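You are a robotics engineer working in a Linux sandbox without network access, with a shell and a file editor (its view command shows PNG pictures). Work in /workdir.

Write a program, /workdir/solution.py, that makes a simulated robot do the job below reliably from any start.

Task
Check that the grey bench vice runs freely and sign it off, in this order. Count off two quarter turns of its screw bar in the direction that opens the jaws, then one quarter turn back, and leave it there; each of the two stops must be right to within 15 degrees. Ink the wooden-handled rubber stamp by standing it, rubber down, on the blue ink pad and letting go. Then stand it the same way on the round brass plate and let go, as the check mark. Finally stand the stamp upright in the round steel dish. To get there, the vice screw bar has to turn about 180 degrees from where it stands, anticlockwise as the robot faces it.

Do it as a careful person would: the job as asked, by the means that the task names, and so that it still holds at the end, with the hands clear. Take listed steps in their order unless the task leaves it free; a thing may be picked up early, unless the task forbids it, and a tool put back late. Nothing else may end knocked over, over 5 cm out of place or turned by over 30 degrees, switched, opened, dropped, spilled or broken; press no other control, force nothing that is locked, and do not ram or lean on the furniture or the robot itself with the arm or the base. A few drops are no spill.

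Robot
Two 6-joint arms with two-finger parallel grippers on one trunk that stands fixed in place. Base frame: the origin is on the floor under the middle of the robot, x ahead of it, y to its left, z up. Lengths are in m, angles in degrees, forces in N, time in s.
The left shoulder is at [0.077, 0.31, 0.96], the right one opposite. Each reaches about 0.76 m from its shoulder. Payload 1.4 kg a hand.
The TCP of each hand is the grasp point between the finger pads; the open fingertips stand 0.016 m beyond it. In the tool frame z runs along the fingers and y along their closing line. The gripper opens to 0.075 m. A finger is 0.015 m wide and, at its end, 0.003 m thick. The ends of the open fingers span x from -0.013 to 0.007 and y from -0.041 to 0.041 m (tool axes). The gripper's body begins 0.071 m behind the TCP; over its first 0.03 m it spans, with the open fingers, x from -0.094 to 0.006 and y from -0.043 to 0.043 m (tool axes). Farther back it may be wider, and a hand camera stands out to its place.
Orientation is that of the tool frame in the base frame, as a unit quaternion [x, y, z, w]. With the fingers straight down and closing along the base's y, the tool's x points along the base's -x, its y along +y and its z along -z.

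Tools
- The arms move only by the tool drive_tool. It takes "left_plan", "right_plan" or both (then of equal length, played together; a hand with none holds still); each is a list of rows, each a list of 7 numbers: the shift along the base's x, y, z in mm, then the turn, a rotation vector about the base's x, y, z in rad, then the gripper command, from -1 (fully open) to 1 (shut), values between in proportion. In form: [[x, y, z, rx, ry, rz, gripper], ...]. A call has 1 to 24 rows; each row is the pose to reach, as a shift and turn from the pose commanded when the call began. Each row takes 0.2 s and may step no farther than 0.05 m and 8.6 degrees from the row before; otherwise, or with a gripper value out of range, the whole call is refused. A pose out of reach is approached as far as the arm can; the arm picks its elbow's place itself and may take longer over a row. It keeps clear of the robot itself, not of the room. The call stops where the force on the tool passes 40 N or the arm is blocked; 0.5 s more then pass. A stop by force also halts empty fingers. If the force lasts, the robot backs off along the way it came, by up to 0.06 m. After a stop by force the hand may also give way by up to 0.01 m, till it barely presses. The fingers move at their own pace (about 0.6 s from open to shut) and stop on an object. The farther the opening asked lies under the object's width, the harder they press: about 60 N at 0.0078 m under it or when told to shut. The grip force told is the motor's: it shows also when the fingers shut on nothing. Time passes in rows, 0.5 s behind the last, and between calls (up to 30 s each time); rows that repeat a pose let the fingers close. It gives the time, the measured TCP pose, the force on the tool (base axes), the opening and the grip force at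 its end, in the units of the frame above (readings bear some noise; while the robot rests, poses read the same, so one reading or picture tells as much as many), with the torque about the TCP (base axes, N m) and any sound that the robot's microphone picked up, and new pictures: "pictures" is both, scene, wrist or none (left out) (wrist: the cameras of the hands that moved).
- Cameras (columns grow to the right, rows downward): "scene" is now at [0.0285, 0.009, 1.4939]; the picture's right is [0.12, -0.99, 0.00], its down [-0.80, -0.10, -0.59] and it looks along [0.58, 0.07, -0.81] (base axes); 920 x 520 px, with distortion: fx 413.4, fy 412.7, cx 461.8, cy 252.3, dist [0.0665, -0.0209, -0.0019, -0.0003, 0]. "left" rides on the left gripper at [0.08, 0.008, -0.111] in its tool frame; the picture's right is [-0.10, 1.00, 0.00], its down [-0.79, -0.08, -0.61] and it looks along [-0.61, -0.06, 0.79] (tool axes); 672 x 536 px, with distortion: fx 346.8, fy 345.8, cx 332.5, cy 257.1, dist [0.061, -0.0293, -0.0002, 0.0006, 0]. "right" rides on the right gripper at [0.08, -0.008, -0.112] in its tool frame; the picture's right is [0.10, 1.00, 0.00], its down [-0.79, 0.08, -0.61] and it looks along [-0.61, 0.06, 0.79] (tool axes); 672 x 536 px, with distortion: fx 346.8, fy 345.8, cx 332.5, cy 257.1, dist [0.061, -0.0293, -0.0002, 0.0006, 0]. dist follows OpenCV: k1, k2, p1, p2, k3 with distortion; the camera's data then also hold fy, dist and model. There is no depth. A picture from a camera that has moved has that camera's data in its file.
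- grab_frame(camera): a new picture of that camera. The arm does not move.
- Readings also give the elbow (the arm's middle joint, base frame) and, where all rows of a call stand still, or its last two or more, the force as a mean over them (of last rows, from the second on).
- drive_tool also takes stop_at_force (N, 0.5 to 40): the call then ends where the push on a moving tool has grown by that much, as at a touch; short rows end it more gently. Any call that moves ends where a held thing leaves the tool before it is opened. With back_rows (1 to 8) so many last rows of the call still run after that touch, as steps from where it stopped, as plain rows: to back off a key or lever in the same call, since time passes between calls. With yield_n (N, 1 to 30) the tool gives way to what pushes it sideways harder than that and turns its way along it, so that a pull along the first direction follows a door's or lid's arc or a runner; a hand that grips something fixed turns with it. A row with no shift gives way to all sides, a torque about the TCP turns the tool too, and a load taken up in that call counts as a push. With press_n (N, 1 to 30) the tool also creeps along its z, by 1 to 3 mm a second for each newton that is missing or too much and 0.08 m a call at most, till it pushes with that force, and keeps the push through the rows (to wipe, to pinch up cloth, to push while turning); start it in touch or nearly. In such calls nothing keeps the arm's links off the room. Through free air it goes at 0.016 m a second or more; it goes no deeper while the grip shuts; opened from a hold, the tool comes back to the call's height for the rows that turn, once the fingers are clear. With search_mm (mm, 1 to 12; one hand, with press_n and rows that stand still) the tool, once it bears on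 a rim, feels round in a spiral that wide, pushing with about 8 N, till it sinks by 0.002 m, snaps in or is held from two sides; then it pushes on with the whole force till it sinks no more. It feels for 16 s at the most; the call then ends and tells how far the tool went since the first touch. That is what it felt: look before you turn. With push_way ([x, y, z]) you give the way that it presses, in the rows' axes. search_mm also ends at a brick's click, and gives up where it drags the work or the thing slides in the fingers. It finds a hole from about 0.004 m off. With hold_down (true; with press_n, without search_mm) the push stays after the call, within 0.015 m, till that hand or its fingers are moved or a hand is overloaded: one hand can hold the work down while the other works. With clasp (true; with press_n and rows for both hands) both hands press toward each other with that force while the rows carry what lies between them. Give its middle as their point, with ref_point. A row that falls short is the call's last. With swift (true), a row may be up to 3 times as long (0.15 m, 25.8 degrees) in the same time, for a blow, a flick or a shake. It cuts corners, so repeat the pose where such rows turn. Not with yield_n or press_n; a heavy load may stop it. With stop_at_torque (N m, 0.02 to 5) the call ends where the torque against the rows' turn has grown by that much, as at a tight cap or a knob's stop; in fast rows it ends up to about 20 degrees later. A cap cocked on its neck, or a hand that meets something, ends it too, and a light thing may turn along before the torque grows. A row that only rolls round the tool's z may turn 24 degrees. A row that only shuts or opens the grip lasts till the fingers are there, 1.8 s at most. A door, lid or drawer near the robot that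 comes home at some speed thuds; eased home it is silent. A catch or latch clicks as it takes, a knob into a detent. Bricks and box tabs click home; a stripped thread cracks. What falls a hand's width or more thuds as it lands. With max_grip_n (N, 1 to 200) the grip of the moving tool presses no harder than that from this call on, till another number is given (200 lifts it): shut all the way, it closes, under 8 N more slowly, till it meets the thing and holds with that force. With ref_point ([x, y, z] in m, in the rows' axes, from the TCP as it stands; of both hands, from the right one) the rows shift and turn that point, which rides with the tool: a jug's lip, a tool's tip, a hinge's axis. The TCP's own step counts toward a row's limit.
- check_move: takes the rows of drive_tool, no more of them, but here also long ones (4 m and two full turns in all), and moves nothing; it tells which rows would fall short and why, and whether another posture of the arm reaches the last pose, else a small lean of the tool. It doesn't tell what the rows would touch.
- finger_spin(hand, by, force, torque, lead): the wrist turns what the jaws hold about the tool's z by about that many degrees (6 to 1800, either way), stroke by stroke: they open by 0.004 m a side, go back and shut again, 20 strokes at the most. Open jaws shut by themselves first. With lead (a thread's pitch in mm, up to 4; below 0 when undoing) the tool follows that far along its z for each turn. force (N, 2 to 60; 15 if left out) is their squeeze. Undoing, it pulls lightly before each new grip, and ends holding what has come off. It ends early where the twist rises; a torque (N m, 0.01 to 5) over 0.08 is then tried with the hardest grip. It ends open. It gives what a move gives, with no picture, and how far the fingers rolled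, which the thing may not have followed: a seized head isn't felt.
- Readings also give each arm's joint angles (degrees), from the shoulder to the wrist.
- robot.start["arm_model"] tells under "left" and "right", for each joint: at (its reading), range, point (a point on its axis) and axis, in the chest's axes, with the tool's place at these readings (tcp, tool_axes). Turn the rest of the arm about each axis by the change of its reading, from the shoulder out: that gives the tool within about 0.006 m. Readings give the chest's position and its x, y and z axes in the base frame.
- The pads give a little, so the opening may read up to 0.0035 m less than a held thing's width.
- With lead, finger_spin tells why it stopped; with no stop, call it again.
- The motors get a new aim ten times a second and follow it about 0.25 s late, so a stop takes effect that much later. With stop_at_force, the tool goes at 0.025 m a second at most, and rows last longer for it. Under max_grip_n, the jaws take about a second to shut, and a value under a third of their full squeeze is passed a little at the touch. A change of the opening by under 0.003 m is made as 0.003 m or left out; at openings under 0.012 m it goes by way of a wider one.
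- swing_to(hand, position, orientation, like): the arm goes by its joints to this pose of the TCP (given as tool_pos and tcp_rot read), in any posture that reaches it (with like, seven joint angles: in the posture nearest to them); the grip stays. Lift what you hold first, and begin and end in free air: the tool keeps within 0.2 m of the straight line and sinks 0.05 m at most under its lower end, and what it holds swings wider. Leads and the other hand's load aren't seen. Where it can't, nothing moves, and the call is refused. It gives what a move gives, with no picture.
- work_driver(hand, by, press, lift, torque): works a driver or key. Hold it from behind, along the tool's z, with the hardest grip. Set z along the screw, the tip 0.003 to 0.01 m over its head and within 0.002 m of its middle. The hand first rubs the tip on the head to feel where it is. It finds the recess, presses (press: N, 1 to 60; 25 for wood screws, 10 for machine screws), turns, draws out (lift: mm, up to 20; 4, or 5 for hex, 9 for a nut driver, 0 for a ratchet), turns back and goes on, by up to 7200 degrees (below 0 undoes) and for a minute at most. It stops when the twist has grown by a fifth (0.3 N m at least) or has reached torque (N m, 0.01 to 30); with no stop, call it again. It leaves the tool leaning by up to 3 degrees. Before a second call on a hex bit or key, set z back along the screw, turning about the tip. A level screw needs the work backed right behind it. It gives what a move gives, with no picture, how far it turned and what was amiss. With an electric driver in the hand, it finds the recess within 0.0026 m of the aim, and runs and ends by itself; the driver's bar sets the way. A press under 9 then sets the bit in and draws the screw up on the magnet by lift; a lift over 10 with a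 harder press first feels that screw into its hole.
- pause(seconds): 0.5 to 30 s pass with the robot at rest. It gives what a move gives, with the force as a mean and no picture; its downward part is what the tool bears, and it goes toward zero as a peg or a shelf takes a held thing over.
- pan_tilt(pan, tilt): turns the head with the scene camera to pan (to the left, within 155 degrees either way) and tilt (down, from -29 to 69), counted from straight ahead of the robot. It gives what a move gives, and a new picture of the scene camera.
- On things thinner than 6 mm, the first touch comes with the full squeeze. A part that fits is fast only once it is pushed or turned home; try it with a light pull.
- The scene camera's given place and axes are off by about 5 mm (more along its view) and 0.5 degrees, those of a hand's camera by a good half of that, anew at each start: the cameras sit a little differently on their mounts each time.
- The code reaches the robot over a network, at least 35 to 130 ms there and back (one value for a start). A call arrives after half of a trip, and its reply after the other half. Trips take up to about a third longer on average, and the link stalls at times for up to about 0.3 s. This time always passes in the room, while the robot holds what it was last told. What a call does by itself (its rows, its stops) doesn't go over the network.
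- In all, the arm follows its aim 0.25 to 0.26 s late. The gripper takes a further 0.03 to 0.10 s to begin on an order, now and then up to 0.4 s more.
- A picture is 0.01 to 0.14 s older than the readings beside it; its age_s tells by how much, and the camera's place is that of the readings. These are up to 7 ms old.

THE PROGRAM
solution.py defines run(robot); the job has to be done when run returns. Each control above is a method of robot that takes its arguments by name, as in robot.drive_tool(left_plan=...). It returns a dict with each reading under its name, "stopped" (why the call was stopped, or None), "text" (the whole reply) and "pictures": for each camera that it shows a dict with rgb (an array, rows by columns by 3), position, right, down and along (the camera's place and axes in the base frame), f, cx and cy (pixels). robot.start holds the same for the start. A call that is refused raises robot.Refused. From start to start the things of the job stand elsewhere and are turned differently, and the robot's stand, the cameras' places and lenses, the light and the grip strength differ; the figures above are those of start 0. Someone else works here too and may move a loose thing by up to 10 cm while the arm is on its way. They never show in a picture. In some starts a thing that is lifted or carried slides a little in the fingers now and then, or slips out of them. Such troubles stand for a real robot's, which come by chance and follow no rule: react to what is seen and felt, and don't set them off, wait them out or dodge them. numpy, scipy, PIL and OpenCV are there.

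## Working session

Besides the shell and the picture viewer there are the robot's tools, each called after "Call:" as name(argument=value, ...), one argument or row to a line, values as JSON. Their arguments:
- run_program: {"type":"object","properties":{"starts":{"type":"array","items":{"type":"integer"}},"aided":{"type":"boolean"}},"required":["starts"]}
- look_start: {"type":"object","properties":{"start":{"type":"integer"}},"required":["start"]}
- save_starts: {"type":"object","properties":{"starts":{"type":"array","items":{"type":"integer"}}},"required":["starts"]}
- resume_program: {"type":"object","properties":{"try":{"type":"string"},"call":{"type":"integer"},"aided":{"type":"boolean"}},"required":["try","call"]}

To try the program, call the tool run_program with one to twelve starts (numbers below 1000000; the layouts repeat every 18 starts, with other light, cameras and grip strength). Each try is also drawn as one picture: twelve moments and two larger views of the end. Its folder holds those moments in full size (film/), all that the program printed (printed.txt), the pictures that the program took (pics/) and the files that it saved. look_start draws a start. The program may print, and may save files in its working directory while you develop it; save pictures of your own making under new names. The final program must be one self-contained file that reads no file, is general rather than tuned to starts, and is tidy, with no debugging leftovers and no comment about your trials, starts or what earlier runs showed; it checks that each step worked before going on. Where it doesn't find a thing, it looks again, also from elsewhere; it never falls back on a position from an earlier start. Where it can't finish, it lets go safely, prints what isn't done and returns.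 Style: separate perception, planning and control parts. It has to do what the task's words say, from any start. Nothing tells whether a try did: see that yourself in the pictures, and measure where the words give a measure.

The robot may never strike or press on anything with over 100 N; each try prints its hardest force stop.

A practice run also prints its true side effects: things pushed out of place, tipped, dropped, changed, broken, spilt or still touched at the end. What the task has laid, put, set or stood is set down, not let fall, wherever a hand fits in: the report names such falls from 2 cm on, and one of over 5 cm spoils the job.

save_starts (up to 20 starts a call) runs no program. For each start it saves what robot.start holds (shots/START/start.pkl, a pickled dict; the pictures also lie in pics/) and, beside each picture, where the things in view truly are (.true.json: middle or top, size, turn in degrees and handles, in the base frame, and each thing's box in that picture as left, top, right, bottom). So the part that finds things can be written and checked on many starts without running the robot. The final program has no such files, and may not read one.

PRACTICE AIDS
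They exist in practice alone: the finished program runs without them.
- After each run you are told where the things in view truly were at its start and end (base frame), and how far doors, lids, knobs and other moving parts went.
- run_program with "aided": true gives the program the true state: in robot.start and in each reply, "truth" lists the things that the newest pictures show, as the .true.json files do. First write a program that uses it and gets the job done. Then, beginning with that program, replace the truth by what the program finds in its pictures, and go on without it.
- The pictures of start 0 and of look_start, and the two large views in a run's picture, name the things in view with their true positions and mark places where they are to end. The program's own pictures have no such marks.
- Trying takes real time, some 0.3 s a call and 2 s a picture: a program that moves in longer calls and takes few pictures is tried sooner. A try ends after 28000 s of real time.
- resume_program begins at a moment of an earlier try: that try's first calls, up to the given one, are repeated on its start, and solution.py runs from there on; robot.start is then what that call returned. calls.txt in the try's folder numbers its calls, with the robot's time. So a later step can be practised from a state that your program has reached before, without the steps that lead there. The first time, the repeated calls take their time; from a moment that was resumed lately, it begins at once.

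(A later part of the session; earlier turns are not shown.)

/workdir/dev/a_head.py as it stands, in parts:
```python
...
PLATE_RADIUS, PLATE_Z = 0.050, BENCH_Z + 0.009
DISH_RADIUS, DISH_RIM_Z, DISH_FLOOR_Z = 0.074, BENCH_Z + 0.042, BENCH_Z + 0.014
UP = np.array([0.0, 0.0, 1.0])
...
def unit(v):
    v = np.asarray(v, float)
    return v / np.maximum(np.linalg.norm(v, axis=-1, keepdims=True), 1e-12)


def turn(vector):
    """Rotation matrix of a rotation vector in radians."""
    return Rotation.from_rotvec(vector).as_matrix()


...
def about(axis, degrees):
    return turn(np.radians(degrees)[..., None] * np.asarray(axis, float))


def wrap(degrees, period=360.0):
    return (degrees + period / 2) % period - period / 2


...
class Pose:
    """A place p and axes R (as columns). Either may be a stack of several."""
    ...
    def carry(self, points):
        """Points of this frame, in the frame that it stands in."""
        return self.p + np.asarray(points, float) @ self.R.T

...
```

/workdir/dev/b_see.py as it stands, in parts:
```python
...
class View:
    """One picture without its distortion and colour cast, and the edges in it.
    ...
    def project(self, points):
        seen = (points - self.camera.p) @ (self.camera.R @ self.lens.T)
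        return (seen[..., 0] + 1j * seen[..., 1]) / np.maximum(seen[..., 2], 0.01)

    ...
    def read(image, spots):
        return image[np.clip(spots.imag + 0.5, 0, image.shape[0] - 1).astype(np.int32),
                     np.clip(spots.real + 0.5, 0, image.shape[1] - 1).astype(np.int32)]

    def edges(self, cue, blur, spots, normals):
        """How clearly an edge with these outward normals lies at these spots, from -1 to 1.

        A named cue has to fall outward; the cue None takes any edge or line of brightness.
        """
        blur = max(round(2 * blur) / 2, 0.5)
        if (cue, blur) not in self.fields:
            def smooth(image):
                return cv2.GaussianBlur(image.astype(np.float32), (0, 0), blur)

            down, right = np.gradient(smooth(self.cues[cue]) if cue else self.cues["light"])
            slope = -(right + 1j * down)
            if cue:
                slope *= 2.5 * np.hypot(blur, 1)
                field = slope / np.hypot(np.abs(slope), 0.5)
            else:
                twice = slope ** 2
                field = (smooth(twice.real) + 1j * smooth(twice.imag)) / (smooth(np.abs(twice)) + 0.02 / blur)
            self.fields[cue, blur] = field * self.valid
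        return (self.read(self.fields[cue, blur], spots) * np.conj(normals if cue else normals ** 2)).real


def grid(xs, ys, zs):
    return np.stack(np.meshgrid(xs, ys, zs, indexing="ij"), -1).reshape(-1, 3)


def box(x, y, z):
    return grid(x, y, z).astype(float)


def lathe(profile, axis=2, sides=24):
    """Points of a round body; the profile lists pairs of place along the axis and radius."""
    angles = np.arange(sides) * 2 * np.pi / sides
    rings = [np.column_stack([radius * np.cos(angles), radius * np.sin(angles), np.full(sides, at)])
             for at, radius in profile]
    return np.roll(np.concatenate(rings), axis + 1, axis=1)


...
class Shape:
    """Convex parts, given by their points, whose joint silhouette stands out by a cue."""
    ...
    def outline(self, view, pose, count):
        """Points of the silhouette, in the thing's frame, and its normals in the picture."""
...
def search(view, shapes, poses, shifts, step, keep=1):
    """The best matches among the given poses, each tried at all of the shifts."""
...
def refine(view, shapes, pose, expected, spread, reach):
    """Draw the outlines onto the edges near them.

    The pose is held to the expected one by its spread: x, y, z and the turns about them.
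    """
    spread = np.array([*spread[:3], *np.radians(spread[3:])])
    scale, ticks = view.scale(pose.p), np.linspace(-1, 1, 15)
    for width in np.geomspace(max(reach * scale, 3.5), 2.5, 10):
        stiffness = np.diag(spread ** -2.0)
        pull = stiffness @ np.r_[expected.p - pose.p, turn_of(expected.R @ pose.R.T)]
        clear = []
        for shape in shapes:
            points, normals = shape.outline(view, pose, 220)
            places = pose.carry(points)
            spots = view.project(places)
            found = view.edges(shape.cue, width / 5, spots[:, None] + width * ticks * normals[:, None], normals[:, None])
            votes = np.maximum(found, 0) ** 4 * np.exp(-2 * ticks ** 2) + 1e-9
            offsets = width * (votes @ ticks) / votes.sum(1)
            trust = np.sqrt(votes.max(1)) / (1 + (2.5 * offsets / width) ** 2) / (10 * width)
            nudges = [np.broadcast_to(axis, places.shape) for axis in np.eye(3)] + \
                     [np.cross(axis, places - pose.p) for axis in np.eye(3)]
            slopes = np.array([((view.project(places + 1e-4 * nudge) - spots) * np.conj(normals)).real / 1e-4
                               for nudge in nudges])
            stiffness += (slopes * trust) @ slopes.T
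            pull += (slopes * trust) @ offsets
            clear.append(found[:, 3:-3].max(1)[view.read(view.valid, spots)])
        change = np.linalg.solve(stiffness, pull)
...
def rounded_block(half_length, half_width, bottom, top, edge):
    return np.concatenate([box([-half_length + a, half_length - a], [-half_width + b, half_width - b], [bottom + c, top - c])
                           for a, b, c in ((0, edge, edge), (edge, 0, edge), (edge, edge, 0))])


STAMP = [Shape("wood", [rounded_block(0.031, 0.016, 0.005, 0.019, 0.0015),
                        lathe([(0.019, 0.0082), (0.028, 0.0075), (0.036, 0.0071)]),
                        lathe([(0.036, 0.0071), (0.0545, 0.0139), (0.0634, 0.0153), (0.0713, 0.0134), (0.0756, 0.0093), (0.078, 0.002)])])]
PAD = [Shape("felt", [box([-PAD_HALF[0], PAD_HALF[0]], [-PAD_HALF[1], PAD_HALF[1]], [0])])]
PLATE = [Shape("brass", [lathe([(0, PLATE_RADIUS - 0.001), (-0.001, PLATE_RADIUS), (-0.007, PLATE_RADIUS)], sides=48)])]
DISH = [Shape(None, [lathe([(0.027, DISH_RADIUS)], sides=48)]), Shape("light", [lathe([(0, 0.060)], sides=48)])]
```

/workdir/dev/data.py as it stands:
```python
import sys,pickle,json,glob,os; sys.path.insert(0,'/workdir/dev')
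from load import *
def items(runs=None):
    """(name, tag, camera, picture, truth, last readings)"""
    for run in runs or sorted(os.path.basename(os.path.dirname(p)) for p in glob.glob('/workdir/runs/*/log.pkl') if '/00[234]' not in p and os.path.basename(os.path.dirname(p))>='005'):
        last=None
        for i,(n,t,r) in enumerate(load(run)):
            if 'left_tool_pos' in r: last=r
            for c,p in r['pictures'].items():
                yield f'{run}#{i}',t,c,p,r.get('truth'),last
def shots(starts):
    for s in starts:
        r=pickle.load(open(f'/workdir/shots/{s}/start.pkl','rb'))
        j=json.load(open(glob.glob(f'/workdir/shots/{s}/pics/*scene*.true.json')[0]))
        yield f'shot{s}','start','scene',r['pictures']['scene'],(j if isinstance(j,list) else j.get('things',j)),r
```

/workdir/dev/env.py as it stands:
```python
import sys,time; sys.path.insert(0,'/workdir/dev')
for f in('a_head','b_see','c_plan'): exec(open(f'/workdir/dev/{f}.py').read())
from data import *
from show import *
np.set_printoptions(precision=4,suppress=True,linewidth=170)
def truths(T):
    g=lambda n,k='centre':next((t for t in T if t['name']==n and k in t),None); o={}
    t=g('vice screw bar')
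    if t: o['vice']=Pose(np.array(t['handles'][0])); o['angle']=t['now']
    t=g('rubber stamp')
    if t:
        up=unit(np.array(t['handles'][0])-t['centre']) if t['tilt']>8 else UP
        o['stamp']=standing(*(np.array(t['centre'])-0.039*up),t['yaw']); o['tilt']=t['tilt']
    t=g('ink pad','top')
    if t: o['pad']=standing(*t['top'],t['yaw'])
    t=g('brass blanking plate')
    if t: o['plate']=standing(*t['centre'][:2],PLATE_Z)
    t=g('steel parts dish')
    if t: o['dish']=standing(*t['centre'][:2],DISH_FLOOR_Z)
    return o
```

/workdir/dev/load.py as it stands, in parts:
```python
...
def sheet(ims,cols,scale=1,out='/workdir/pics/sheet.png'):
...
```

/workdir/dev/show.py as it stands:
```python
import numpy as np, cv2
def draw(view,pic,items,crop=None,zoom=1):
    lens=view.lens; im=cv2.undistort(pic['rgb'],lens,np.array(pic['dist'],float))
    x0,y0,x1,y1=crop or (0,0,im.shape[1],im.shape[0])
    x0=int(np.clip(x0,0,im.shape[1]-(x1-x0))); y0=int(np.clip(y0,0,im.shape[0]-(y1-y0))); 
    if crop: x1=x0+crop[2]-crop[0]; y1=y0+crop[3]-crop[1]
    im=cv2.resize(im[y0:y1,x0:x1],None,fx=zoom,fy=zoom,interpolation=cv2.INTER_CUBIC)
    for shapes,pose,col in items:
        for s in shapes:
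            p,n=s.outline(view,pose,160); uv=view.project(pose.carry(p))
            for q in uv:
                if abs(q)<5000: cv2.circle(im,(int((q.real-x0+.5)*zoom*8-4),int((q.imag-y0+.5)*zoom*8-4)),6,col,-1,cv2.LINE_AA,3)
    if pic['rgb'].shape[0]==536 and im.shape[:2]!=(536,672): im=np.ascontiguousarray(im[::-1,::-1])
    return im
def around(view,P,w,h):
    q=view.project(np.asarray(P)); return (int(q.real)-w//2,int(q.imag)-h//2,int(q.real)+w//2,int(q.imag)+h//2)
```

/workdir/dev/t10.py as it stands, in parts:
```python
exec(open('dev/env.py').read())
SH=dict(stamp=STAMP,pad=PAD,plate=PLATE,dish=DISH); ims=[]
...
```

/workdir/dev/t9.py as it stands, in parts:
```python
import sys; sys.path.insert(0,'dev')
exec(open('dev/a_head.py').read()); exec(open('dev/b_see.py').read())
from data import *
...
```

View /workdir/pics/sheet.png

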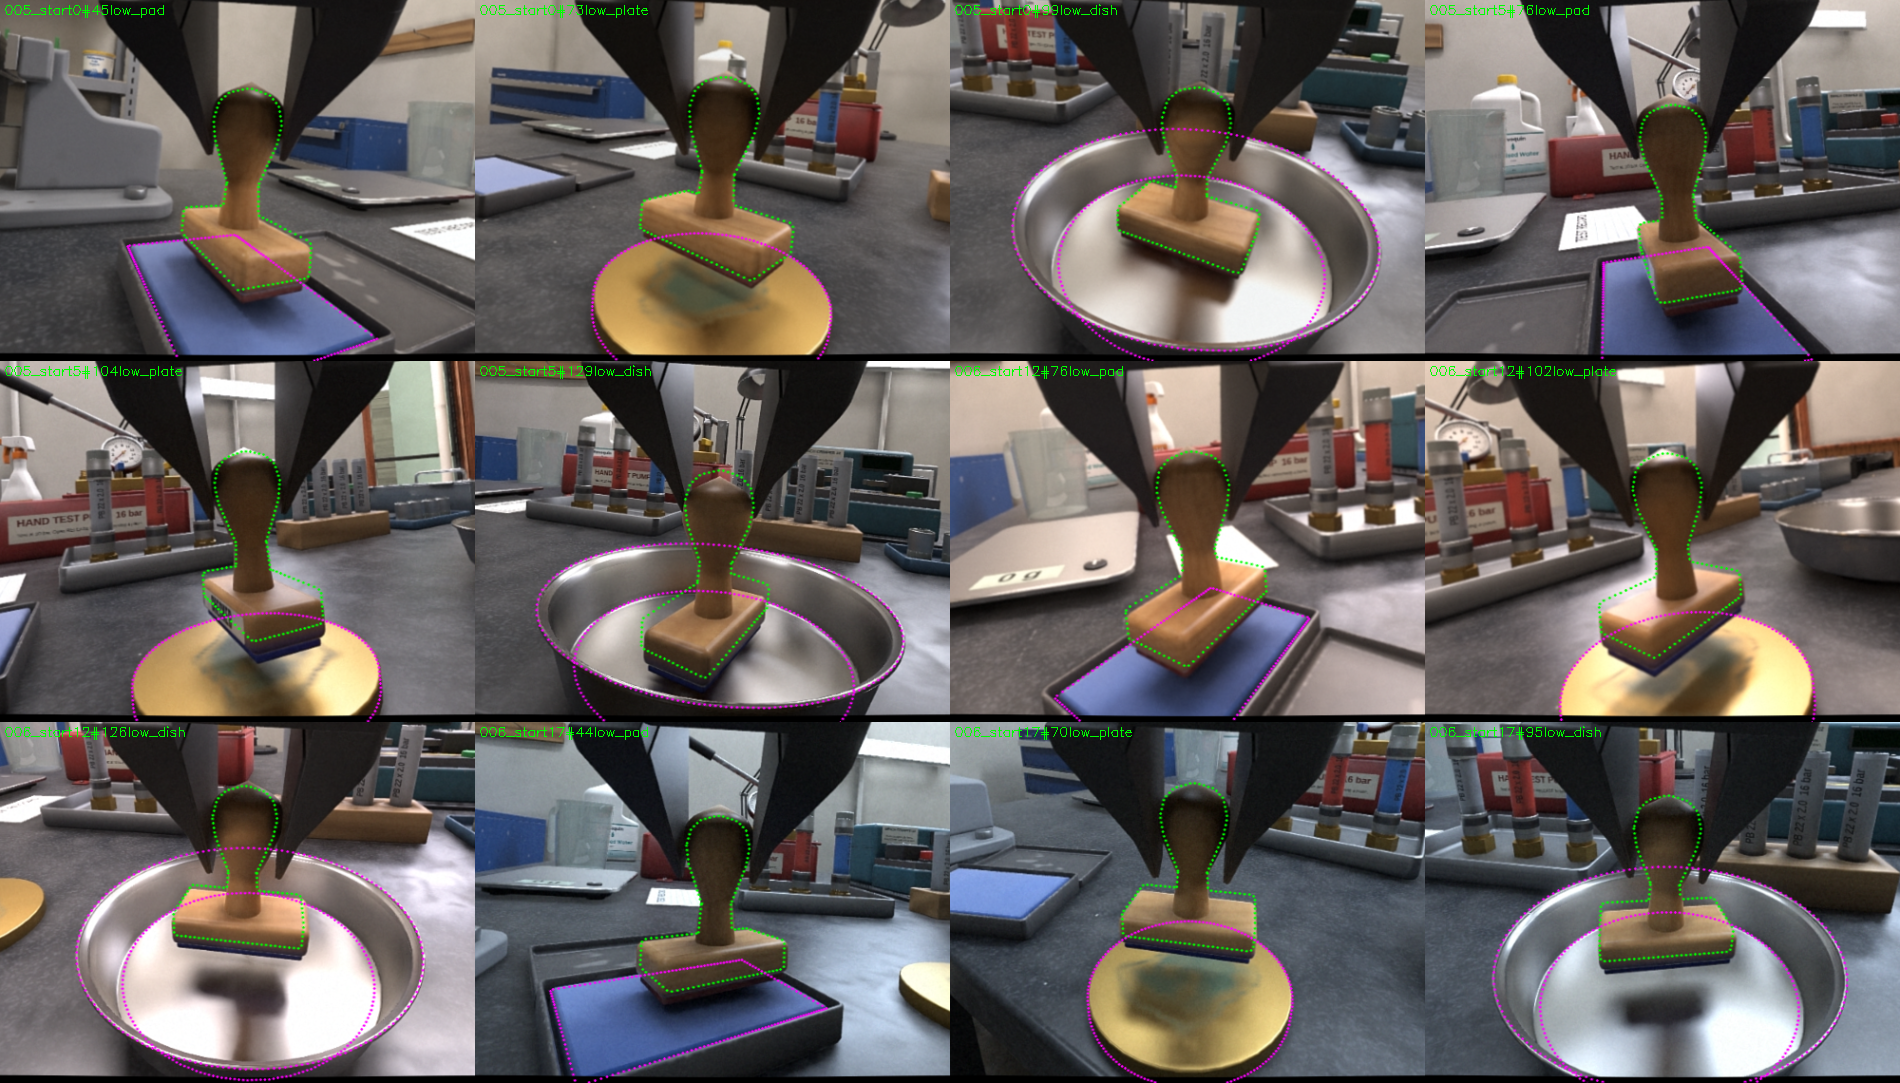

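```bash
cd /workdir && cat > dev/t11.py <<'E'
exec(open('dev/env.py').read())
sh=grid(np.arange(-.028,.029,.004),np.arange(-.028,.029,.004),np.arange(-.018,.019,.006))
def mk(q):
    hw,b,t,e,r0,r1,z1,r2,r3,z3,r4,z4,r5=q
    return [Shape("wood", [rounded_block(0.031, hw, b, t, e), lathe([(t, r0), (z1, r1)]),
      lathe([(z1, r1), (0.0545, r2), (z3, r3), (z4, r4), (0.0756, r5), (0.078, 0.001)])])]
q=np.array([.016,.004,.016,.0015,.0082,.0071,.036,.0139,.0153,.0634,.0134,.0713,.008])
D=[]
for name,tag,c,p,T,last in items():
    if c!='scene' and (tag=='pre' or tag.startswith('after') or tag=='low_pad') :
        tr=truths(T)
        if 'stamp' not in tr: continue
        D.append([View(p),p,tr['stamp'],None,name+tag])
        if len(D)>=200: break
        if len(D)%2==0 and tag!='low_pad': D[-1][0]=None
D=[d for d in D if d[0] is not None][:36]
for d in D:
    m=search(d[0],mk(q),[d[2]],sh,.004)[0]; d[3]=refine(d[0],mk(q),m.pose,d[2],(.03,.03,.03,6,6,10),.006).pose
    d[0].fields={}; d[0].cues={'wood':d[0].cues['wood']}; d[0].tint=None
def resid(v,S,pose):
    pts,n=S[0].outline(v,pose,260); uv=v.project(pose.carry(pts)); t=np.linspace(-1,1,21); w=5
    f=v.edges('wood',1,uv[:,None]+w*t*n[:,None],n[:,None]); vo=np.maximum(f,0)**6*np.exp(-1*t**2)+1e-9
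    return pts,n,uv+n*w*(vo@t)/vo.sum(1),np.sqrt(vo.max(1))
def dist(v,S,pose,tg):
    # signed distance of targets to the silhouette
    out=[]
    for part in S[0].parts:
        s=v.project(pose.carry(part)); o=cv2.convexHull(np.c_[s.real,s.imag].astype(np.float32),returnPoints=False)[:,0]
        s=s[o]; e=np.roll(s,-1)-s; n=-1j*e/(abs(e)+1e-9); out.append(((tg[:,None]-s)*np.conj(n)).real.max(1))
    return np.min(out,0)
for it in range(10):
    H=np.eye(len(q))/.002**2; g=np.zeros(len(q)); tot=0
    sol=[]
    for d in D:
        v,pose=d[0],d[3]; S=mk(q); pts,n,tg,w=resid(v,S,pose); r=dist(v,S,pose,tg); w=w/(1+(r/1.5)**2)
        J=[(dist(v,mk(q+1e-4*e),pose,tg)-r)/1e-4 for e in np.eye(len(q))]
        P=[(dist(v,S,Pose(pose.p+1e-4*e[:3],turn(1e-3*e[3:])@pose.R),tg)-r)/(1e-4 if i<3 else 1e-3) for i,e in enumerate(np.eye(6))]
        J=np.array(J);P=np.array(P); A=(P*w)@P.T+np.diag([1e3]*3+[300]*3); B=(P*w)@J.T; a=(P*w)@r
        H+=(J*w)@J.T-B.T@np.linalg.solve(A,B); g+=(J*w)@r-B.T@np.linalg.solve(A,a); sol.append((A,B,a)); tot+=np.sum(w*r*r)/w.sum()
    dq=-np.linalg.solve(H,g); q=q+dq
    for d,(A,B,a) in zip(D,sol):
        x=-np.linalg.solve(A,a+B@dq); d[3]=Pose(d[3].p+x[:3],turn(x[3:])@d[3].R)
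    print(round(np.sqrt(tot/len(D)),2),(q*1000).round(1))
ims=[(d[4],draw(d[0],d[1],[(mk(q),d[3],(0,255,0))],around(d[0],d[3].p+.038*UP,190,230),2)) for d in D[:15]]
sheet(ims,5,1)
E
python3 dev/t11.py
```

```text
0.9 [15.3  4.9 17.1  1.9  8.5  6.9 36.6 13.8 15.8 62.9 13.6 71.1  7.3]
0.78 [15.   5.2 17.5  2.   8.6  6.9 36.8 13.8 15.9 62.5 13.7 71.   6.9]
0.76 [14.8  5.4 17.7  2.   8.6  6.9 36.9 13.7 15.9 62.2 13.8 70.8  6.7]
0.75 [14.7  5.4 17.7  2.1  8.6  6.8 36.9 13.8 15.9 61.9 13.9 70.7  6.5]
0.74 [14.7  5.5 17.8  2.1  8.6  6.8 36.9 13.7 15.9 61.8 13.9 70.7  6.5]
0.74 [14.6  5.5 17.8  2.1  8.6  6.8 36.8 13.7 15.9 61.6 13.9 70.6  6.4]
0.74 [14.6  5.6 17.8  2.1  8.6  6.8 36.8 13.7 15.9 61.5 13.9 70.6  6.4]
0.74 [14.6  5.6 17.8  2.1  8.6  6.8 36.9 13.7 15.9 61.3 14.  70.5  6.4]
0.74 [14.6  5.6 17.9  2.1  8.7  6.8 36.8 13.7 15.9 61.2 14.  70.5  6.5]
0.75 [14.5  5.7 17.9  2.1  8.6  6.8 36.9 13.7 15.9 61.1 14.  70.5  6.5]
```

View /workdir/pics/sheet.png

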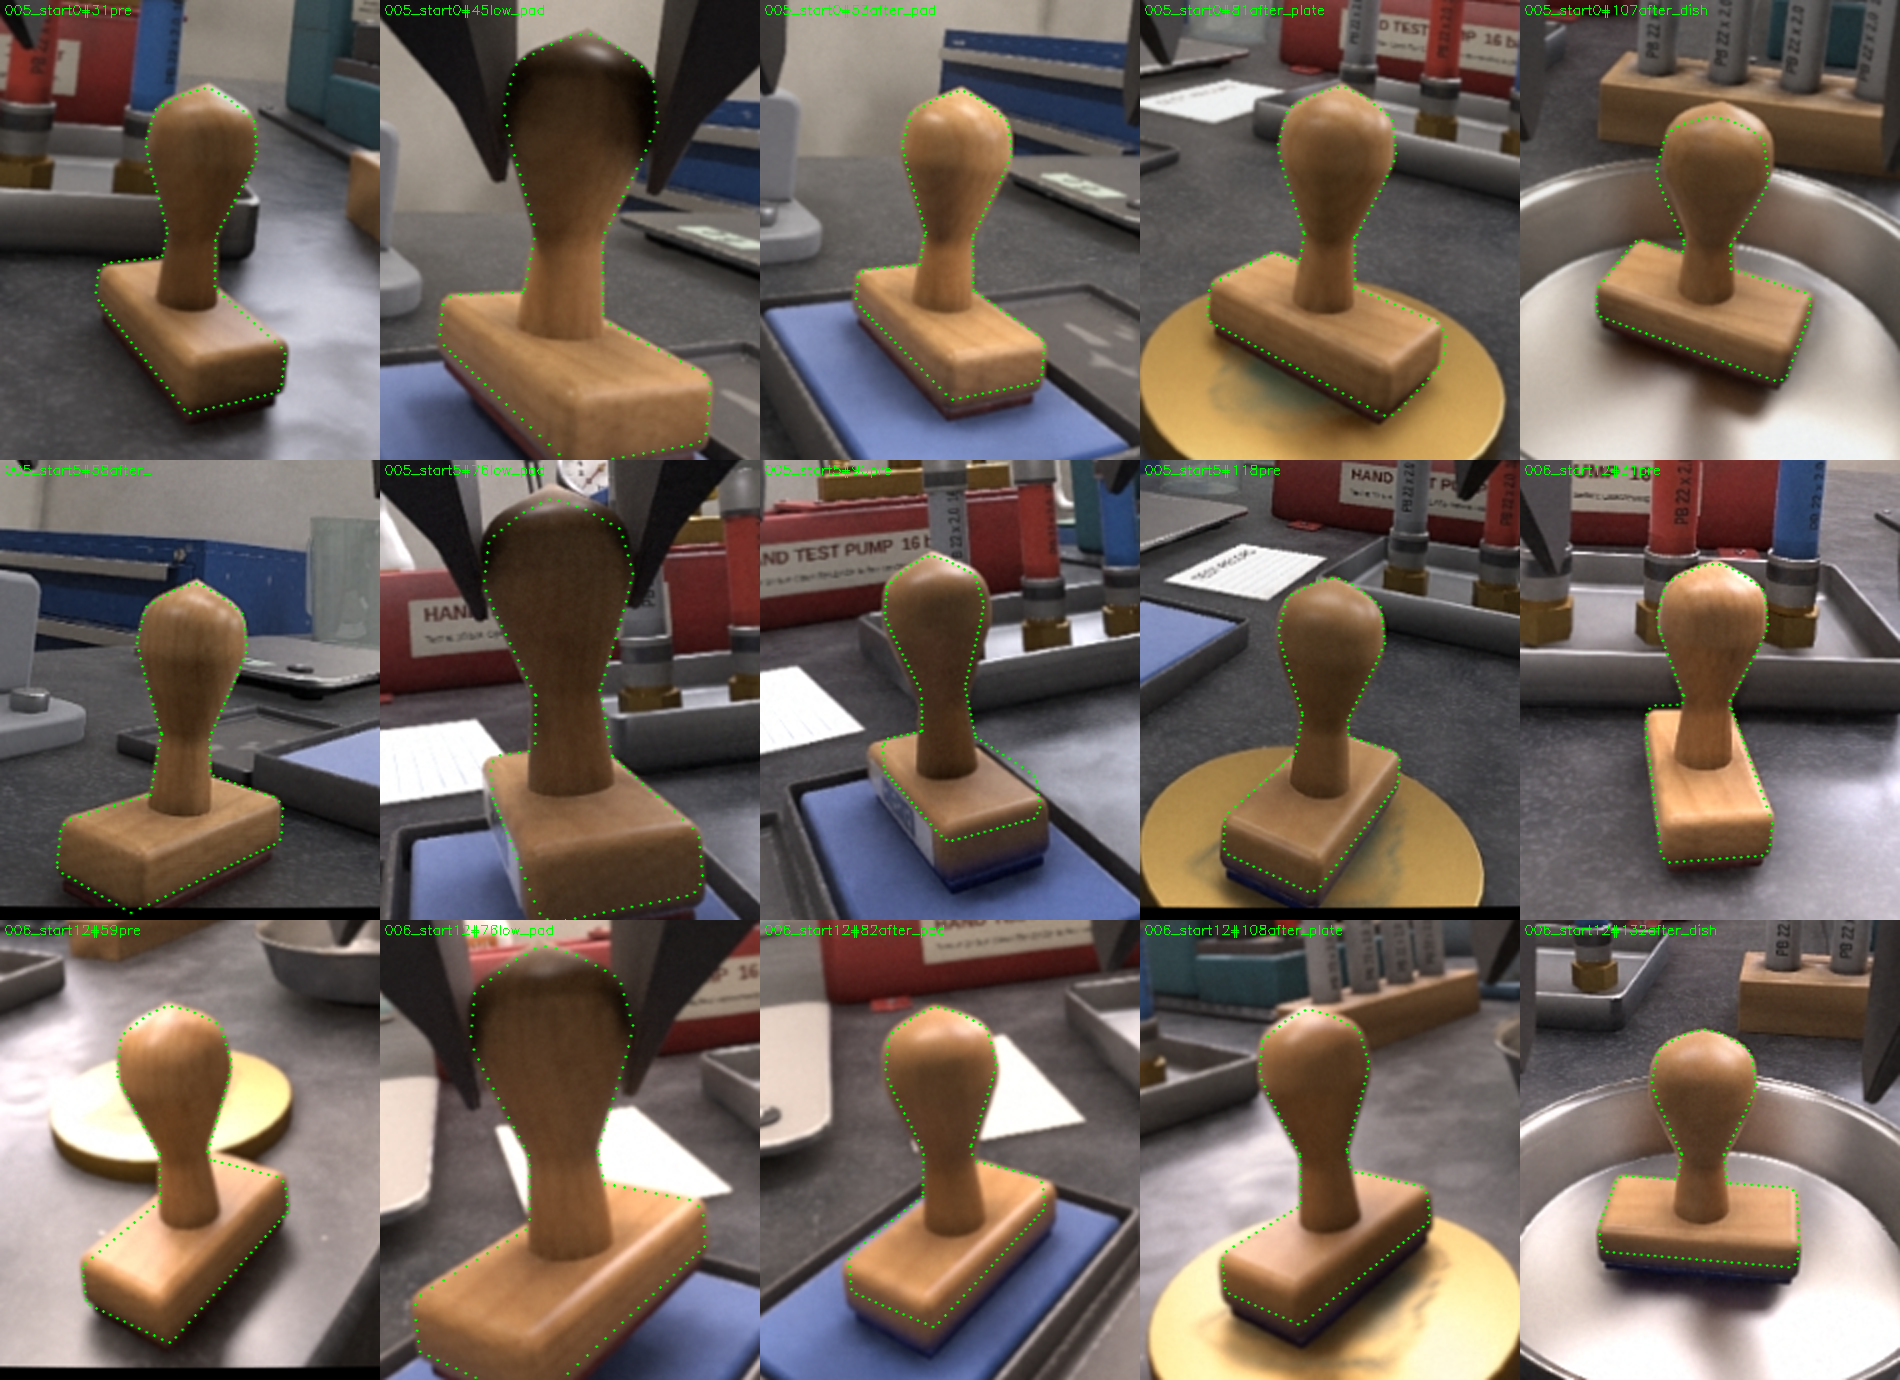

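```bash
cd /workdir && python3 - <<'E'
import re
s=open('dev/b_see.py').read()
s=s.replace("votes = np.maximum(found, 0) ** 4 * np.exp(-2 * ticks ** 2) + 1e-9","votes = np.maximum(found, 0) ** 8 * np.exp(-2 * ticks ** 2) + 1e-12")
s=s.replace("trust = np.sqrt(votes.max(1)) / (1 + (2.5 * offsets / width) ** 2) / (10 * width)","trust = votes.max(1) ** 0.25 / (1 + (2.5 * offsets / width) ** 2) / (2 * width)")
s=s.replace("np.geomspace(max(reach * scale, 3.5), 2.5, 10)","np.geomspace(max(reach * scale, 4.0), max(0.0015 * scale, 2.5), 12)")
open('dev/b_see.py','w').write(s)
E
cat > dev/calib.py <<'E'
exec(open('dev/env.py').read())
sh=grid(np.arange(-.028,.029,.004),np.arange(-.028,.029,.004),np.arange(-.018,.019,.006))
def resid(v,s,pose,w=5):
    pts,n=s.outline(v,pose,260); uv=v.project(pose.carry(pts)); t=np.linspace(-1,1,21)
    f=v.edges(s.cue,1,uv[:,None]+w*t*n[:,None],n[:,None]); vo=np.maximum(f,0)**8*np.exp(-1*t**2)+1e-12
    return uv+n*w*(vo@t)/vo.sum(1),vo.max(1)**.25
def dist1(v,s,pose,tg):
    out=[]
    for part in s.parts:
        q=v.project(pose.carry(part)); o=cv2.convexHull(np.c_[q.real,q.imag].astype(np.float32),returnPoints=False)[:,0]
        q=q[o]; e=np.roll(q,-1)-q; n=-1j*e/(abs(e)+1e-9); out.append(((tg[:,None]-q)*np.conj(n)).real.max(1))
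    return np.min(out,0)
def calibrate(mk,q,D,its=8,sig=.003,prior=[1e3]*3+[300]*3,w=5):
    q=np.array(q,float)
    for it in range(its):
        H=np.eye(len(q))/sig**2; g=np.zeros(len(q)); tot=0; sol=[]
        for d in D:
            v,pose=d[0],d[3]; S=mk(q); R=[resid(v,s,pose,w) for s in S]
            dist=lambda S,pose:np.concatenate([dist1(v,s,pose,tg) for s,(tg,_) in zip(S,R)])
            r=dist(S,pose); wt=np.concatenate([x for _,x in R])/(1+(r/1.5)**2)
            J=np.array([(dist(mk(q+1e-4*e),pose)-r)/1e-4 for e in np.eye(len(q))])
            P=np.array([(dist(S,Pose(pose.p+1e-4*e[:3],turn(1e-3*e[3:])@pose.R))-r)/(1e-4 if i<3 else 1e-3) for i,e in enumerate(np.eye(6))])
            A=(P*wt)@P.T+np.diag(prior); B=(P*wt)@J.T; a=(P*wt)@r
            H+=(J*wt)@J.T-B.T@np.linalg.solve(A,B); g+=(J*wt)@r-B.T@np.linalg.solve(A,a); sol.append((A,B,a)); tot+=np.sum(wt*r*r)/wt.sum()
        dq=-np.linalg.solve(H,g); q=q+dq
        for d,(A,B,a) in zip(D,sol):
            x=-np.linalg.solve(A,a+B@dq); d[3]=Pose(d[3].p+x[:3],turn(x[3:])@d[3].R)
    print(round(np.sqrt(tot/len(D)),2),(q*1000).round(1)); return q
def collect(name,tags,S,n=24):
    D=[]
    for nm,tag,c,p,T,last in items():
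        tr=truths(T) if T else {}
        if c!='scene' and tag in tags and name in tr:
            v=View(p); m=search(v,S,[tr[name]],sh,.004)[0]; m=refine(v,S,m.pose,tr[name],(.03,.03,.03,6,6,10),.006)
            v.fields={}; v.tint=v.grey=None; D.append([v,p,tr[name],m.pose,nm+tag])
            if len(D)>=n: break
    return D
E
cat > dev/t12.py <<'E'
exec(open('dev/calib.py').read())
ims=[]
mk=lambda q:[Shape(None,[lathe([(0.027,.074)],sides=48)]),Shape("light",[lathe([(q[0],q[1])],sides=48)])]
D=collect('dish',('low_dish','after_dish'),DISH,16); q=calibrate(mk,[0,.06],D)
ims+=[(d[4],draw(d[0],d[1],[(mk(q),d[3],(0,255,0))],around(d[0],d[3].p+.01*UP,470,300),1)) for d in D[:8]]
mk=lambda q:[Shape("felt",[box([-.048,.048],[-q[0],q[0]],[0])])]
D=collect('pad',('low_pad','after_pad'),PAD,16); q=calibrate(mk,[.029],D)
ims+=[(d[4],draw(d[0],d[1],[(mk(q),d[3],(0,255,0))],around(d[0],d[3].p+.01*UP,470,300),1)) for d in D[4:12]]
mk=lambda q:[Shape("brass",[lathe([(0,.05),(q[0],.05)],sides=48)])]
D=collect('plate',('low_plate','after_plate'),PLATE,16); q=calibrate(mk,[-.007],D)
ims+=[(d[4],draw(d[0],d[1],[(mk(q),d[3],(0,255,0))],around(d[0],d[3].p+.01*UP,470,300),1)) for d in D[8:12]]
sheet(ims,4,1)
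E
python3 dev/t12.py
```

```text
0.77 [-0.5 61.7]
0.34 [29.9]
0.59 [-6.2]
```

View /workdir/pics/sheet.png

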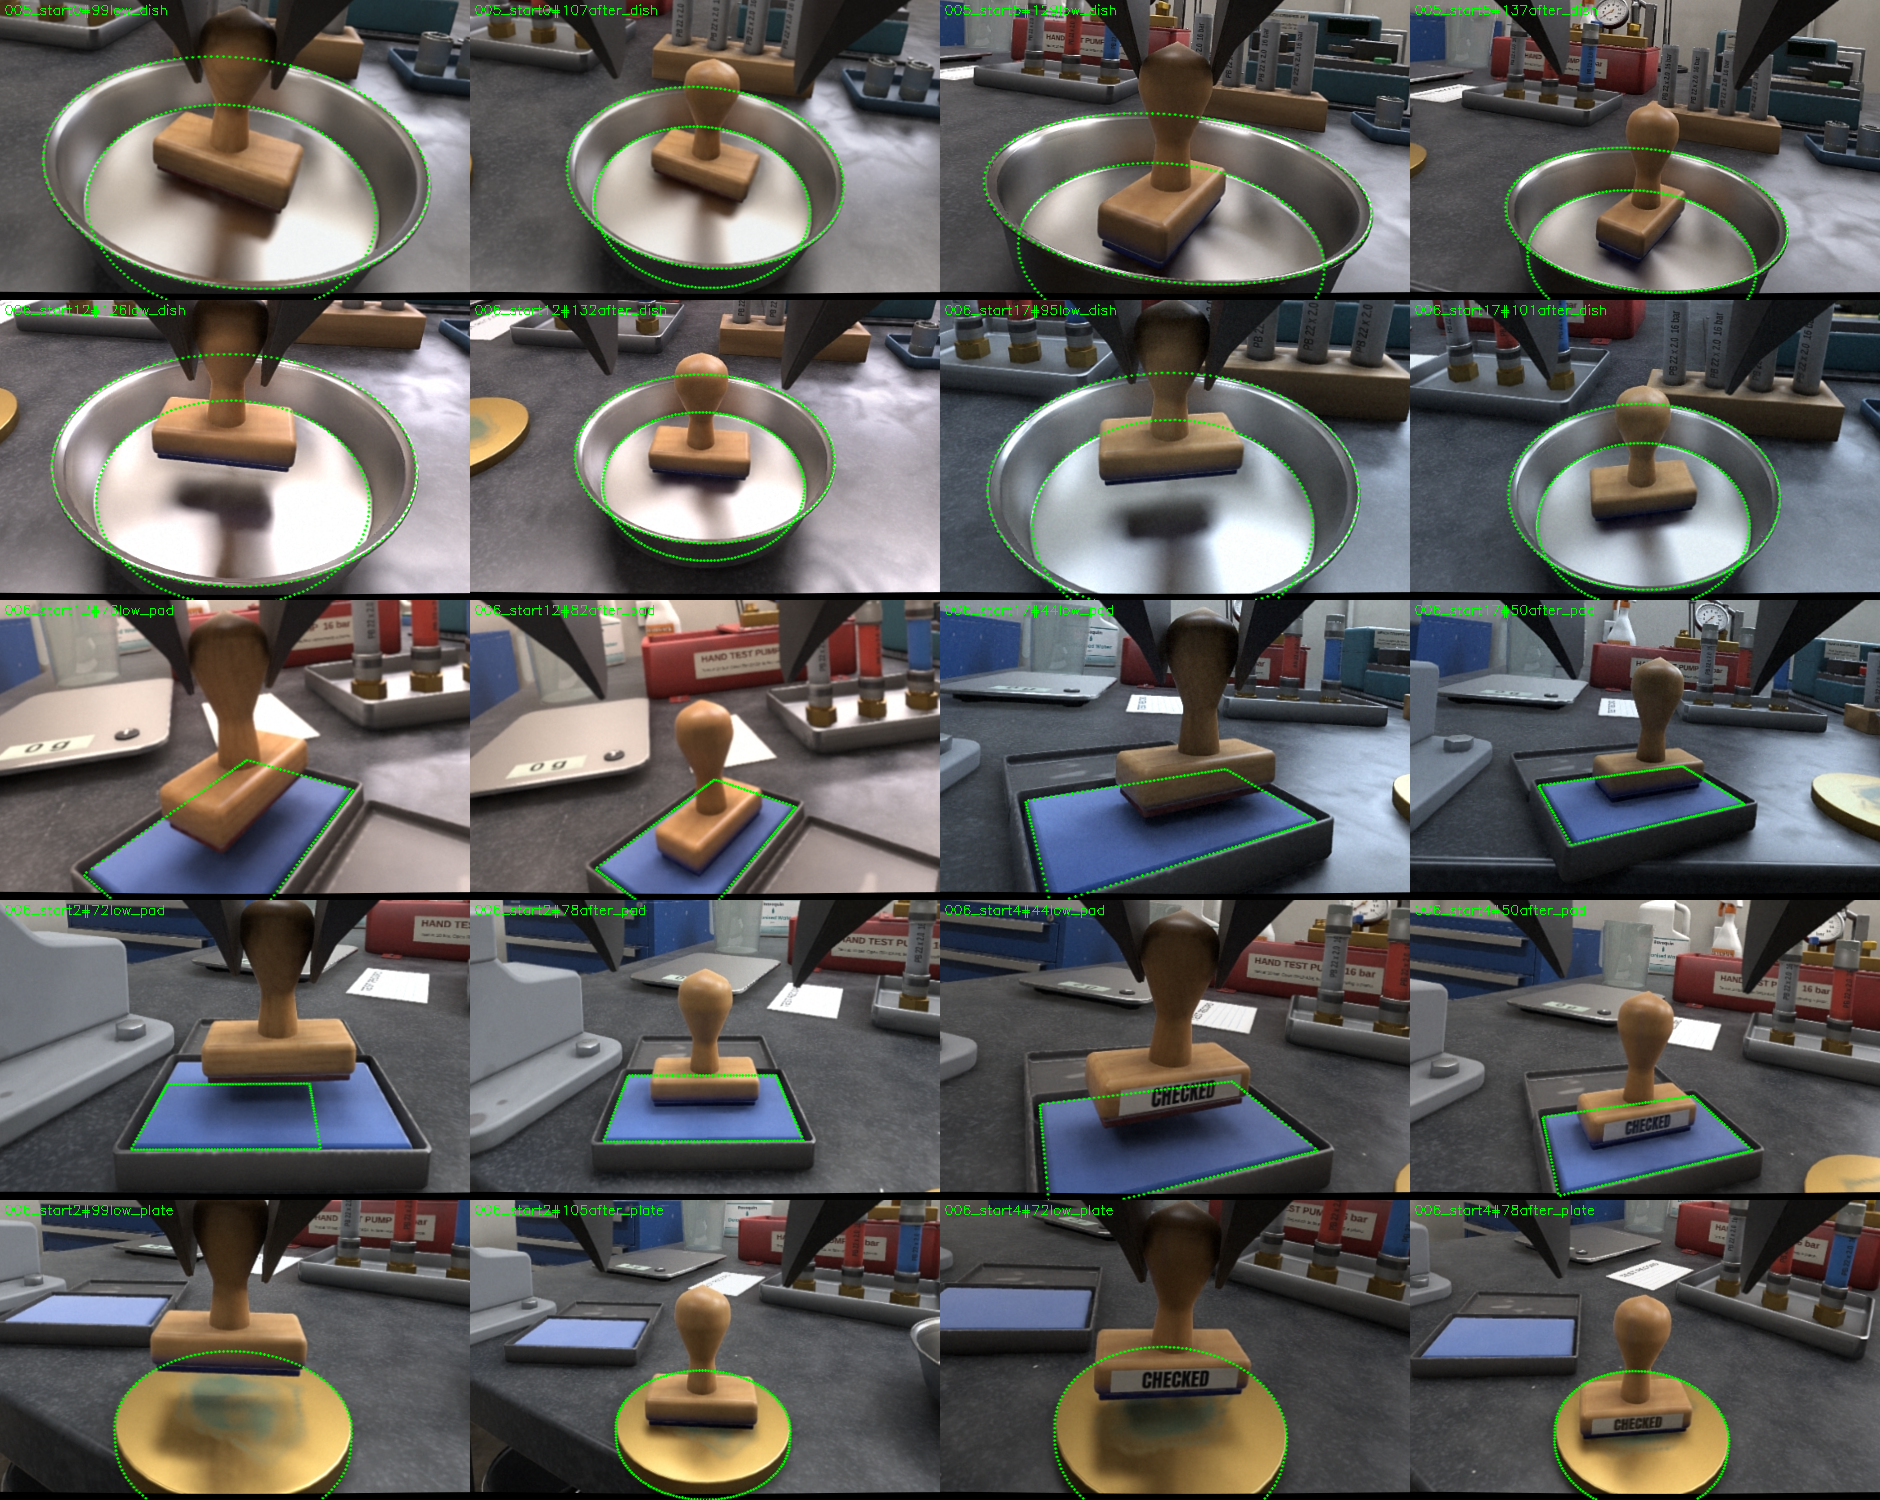

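```bash
cd /workdir && python3 - <<'E'
s=open('dev/b_see.py').read()
s=s.replace('''    def edges(self, cue''','''    def hide(self, parts):
        """Disregard what these convex bodies cover."""
        covered = np.zeros(self.valid.shape, np.uint8)
        for part in parts:
            spots = self.project(part)
            cv2.fillConvexPoly(covered, cv2.convexHull(np.column_stack([spots.real, spots.imag]).astype(np.int32)), 1)
        self.valid &= covered == 0
        self.fields = {}

    def edges(self, cue''')
i=s.index('STAMP = [Shape')
s=s[:i]+'''STAMP = [Shape("wood", [
    rounded_block(0.0298, 0.0140, 0.0070, 0.0187, 0.002), lathe([(0.0187, 0.0083), (0.0369, 0.0065)]),
    lathe([(0.0369, 0.0065), (0.0538, 0.0132), (0.0603, 0.0153), (0.0692, 0.0134), (0.0741, 0.0062), (0.0764, 0.001)])])]
STAMP_HULL = [box([-0.035, 0.035], [-0.020, 0.020], [-0.004, 0.023]), lathe([(0.02, 0.012), (0.06, 0.02), (0.082, 0.016)])]
PAD = [Shape("felt", [box([-0.048, 0.048], [-0.0298, 0.0298], [0])])]
PLATE = [Shape("brass", [lathe([(0, PLATE_RADIUS), (-0.006, PLATE_RADIUS)], sides=48)])]
DISH = [Shape(None, [lathe([(0.027, DISH_RADIUS)], sides=48)]), Shape("light", [lathe([(0, 0.0617)], sides=48)])]


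def find_near(view, shapes, expected, spread, yaws=(0.0,)):
    """The best match within about two and a half spreads of an expected pose."""
    step = 0.004
    shifts = grid(*(np.arange(-round(2.5 * size / step), round(2.5 * size / step) + 1) * step for size in spread[:3]))
    poses = [Pose(expected.p, about(UP, yaw) @ expected.R) for yaw in yaws]
    starts = [match.pose for match in search(view, shapes, poses, shifts, step, keep=2)] + [expected]
    matches = [refine(view, shapes, pose, expected, spread, 0.006) for pose in starts]
    return max(matches, key=lambda match: match.score)
'''
open('dev/b_see.py','w').write(s)
E
cat > dev/t10.py <<'E'
exec(open('dev/env.py').read())
SH=dict(stamp=STAMP,pad=PAD,plate=PLATE,dish=DISH); ims=[]; E={}
for name,tag,c,p,T,last in items(sys.argv[2].split(',') if len(sys.argv)>2 else None):
    if c=='scene' or not tag.startswith(tuple(sys.argv[1].split(','))) or tag.endswith('_'): continue
    t0=time.time(); v=View(p); tr=truths(T); tg=tag.split('_')[1]; F={}
    if tg not in tr or 'stamp' not in tr: print('no truth',name,tag); continue
    for n in('stamp',tg):
        F[n]=find_near(v,SH[n],tr[n],(.010,.010,.008,3,3,6),(-6,0,6) if n in('stamp','pad') else (0,))
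        v.hide([F['stamp'].pose.carry(q) for q in STAMP_HULL])
    rel=F['stamp'].pose.p-F[tg].pose.p; trel=tr['stamp'].p-tr[tg].p
    h=unit((tr[tg].p-v.camera.p)*[1,1,0]); e=np.array([h,np.cross(UP,h),UP])@(rel-trel)*1000; E.setdefault(tag,[]).append(e)
    print(f"{name:16s}{tag:12s}{c:6s} sc {F['stamp'].score:.2f} {F[tg].score:.2f} off {(1000*(F[tg].pose.p-tr[tg].p)).round()} relerr {e.round(1)} lean {F['stamp'].pose.lean:.1f} {F[tg].pose.lean:.1f} dyaw {wrap(F['stamp'].pose.yaw-tr['stamp'].yaw):.1f} {wrap(F[tg].pose.yaw-tr[tg].yaw):.1f} t {time.time()-t0:.2f}")
    ims.append((np.linalg.norm(e),name+tag,draw(v,p,[(SH[n],F[n].pose,col) for n,col in(('stamp',(0,255,0)),(tg,(255,0,255)))],(90,0,590,380))))
for k,e in E.items(): print(k,np.mean(e,0).round(1),np.std(e,0).round(1))
sheet([i[1:] for i in sorted(ims,key=lambda i:-i[0])[:8]],4,0.95)
E
python3 dev/t10.py low,after,hover > /tmp/o.txt; tail -9 /tmp/o.txt; grep low_ /tmp/o.txt | head -24
```

```text
hover_pad [-0.3 -1.6 -3.3] [2.3 2.9 0.9]
low_pad [ 0.9 -2.1 -2.6] [2.  1.9 1.1]
after_pad [ 8.1 -0.5 -3.7] [5.3 2.2 1.1]
hover_plate [-2.1  1.1  0.4] [4.5 1.2 1. ]
low_plate [-1.1  0.  -0.2] [5.4 1.4 2.6]
after_plate [-5.8 -0.1  3.3] [3.3 0.5 1.1]
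hover_dish [ 3.   0.8 -3.2] [5.9 3.  1.3]
low_dish [ 0.7  0.3 -2.1] [2.3 1.3 1. ]
after_dish [ 0.5 -0.3 -1.1] [3.3 0.8 0.8]
005_start0#45   low_pad     right  sc 0.82 0.77 off [-4. -3.  7.] relerr [ 1.5 -1.3 -3.3] lean 0.8 1.3 dyaw 1.3 0.4 t 0.29
005_start0#73   low_plate   right  sc 0.78 0.83 off [ 5. -0.  0.] relerr [-8.7  0.   0.1] lean 1.8 1.1 dyaw 1.4 0.1 t 0.27
005_start0#99   low_dish    right  sc 0.78 0.78 off [ 2. -3.  1.] relerr [-2.1  0.3 -1.5] lean 2.5 1.4 dyaw 0.7 -0.1 t 0.41
005_start5#76   low_pad     left   sc 0.79 0.68 off [ 1.  1. -1.] relerr [ 3.5 -1.4 -2.9] lean 0.3 0.4 dyaw -0.6 -0.4 t 0.43
005_start5#104  low_plate   left   sc 0.61 0.86 off [ 8. -2. -1.] relerr [ 8.7 -1.2 -2.5] lean 1.3 2.5 dyaw -4.1 -0.7 t 0.41
005_start5#129  low_dish    right  sc 0.77 0.78 off [  4.   0. -16.] relerr [ 1.4 -2.8 -0.9] lean 5.5 5.3 dyaw 1.6 1.1 t 0.57
006_start12#76  low_pad     left   sc 0.81 0.84 off [-9.  5. -1.] relerr [ 3.1  0.2 -3.9] lean 1.8 1.1 dyaw -0.2 -1.1 t 0.42
006_start12#102 low_plate   left   sc 0.70 0.80 off [-1.  2. -5.] relerr [-1.1  0.9 -0.1] lean 0.8 2.4 dyaw -0.7 0.9 t 0.38
006_start12#126 low_dish    right  sc 0.76 0.77 off [10. -5. 10.] relerr [ 0.4  1.9 -2.3] lean 2.4 4.4 dyaw 1.0 -1.0 t 0.34
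006_start17#44  low_pad     right  sc 0.74 0.79 off [0. 7. 7.] relerr [-1.4 -2.3 -1.1] lean 2.4 1.5 dyaw 0.2 -0.0 t 0.31
006_start17#70  low_plate   right  sc 0.80 0.85 off [ 8.  2. -2.] relerr [-2.6  1.1  1.8] lean 2.1 3.3 dyaw -0.5 -0.9 t 0.26
006_start17#95  low_dish    right  sc 0.76 0.85 off [ 5. -2.  2.] relerr [ 0.2  0.9 -2.9] lean 2.8 3.0 dyaw 0.2 -0.7 t 0.50
006_start2#72   low_pad     right  sc 0.81 0.85 off [ 3. -1.  7.] relerr [-1.1 -0.5 -0.6] lean 4.5 3.4 dyaw 3.4 3.5 t 0.30
006_start2#99   low_plate   right  sc 0.80 0.83 off [ 8. -1.  2.] relerr [-3.   2.2  1.3] lean 5.3 4.0 dyaw 1.5 -0.8 t 0.28
006_start2#127  low_dish    right  sc 0.77 0.82 off [ 4. -2.  4.] relerr [ 1.3  1.1 -2.4] lean 3.4 3.6 dyaw 3.3 2.7 t 0.34
006_start4#44   low_pad     right  sc 0.66 0.82 off [-5. -2.  1.] relerr [ 2.1 -1.1 -2.7] lean 1.2 1.2 dyaw 0.5 0.4 t 0.29
006_start4#72   low_plate   right  sc 0.62 0.87 off [-1.  1. -2.] relerr [-4.7 -0.2  1.2] lean 3.0 1.8 dyaw 0.2 0.3 t 0.26
006_start4#98   low_dish    right  sc 0.53 0.83 off [-1.  0.  0.] relerr [ 6.2  0.6 -4.2] lean 2.3 1.3 dyaw 8.5 1.9 t 0.35
006_start7#43   low_pad     right  sc 0.71 0.84 off [ 2. 15. 13.] relerr [-2.1 -4.2 -2.8] lean 3.4 5.2 dyaw -1.8 -4.0 t 0.29
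006_start7#70   low_plate   right  sc 0.73 0.87 off [9. 8. 7.] relerr [ 5.9 -2.6 -5.9] lean 4.4 5.3 dyaw -6.3 0.6 t 0.26
006_start7#96   low_dish    right  sc 0.72 0.83 off [ 8. -1. 10.] relerr [-0.5  0.7 -2.1] lean 1.3 3.3 dyaw -4.0 0.3 t 0.34
006_start8#46   low_pad     right  sc 0.72 0.85 off [ -2. -13.  -4.] relerr [ 1.8 -6.  -3.6] lean 4.2 2.9 dyaw 0.6 2.0 t 0.30
006_start8#75   low_plate   right  sc 0.72 0.90 off [ -0.  -8. -10.] relerr [-3.7 -0.   2.4] lean 3.8 1.6 dyaw 2.4 -0.3 t 0.36
006_start8#99   low_dish    right  sc 0.58 0.85 off [-4. -1. -7.] relerr [-1.2 -0.4 -0.9] lean 3.5 3.6 dyaw 1.9 -2.1 t 0.34
```

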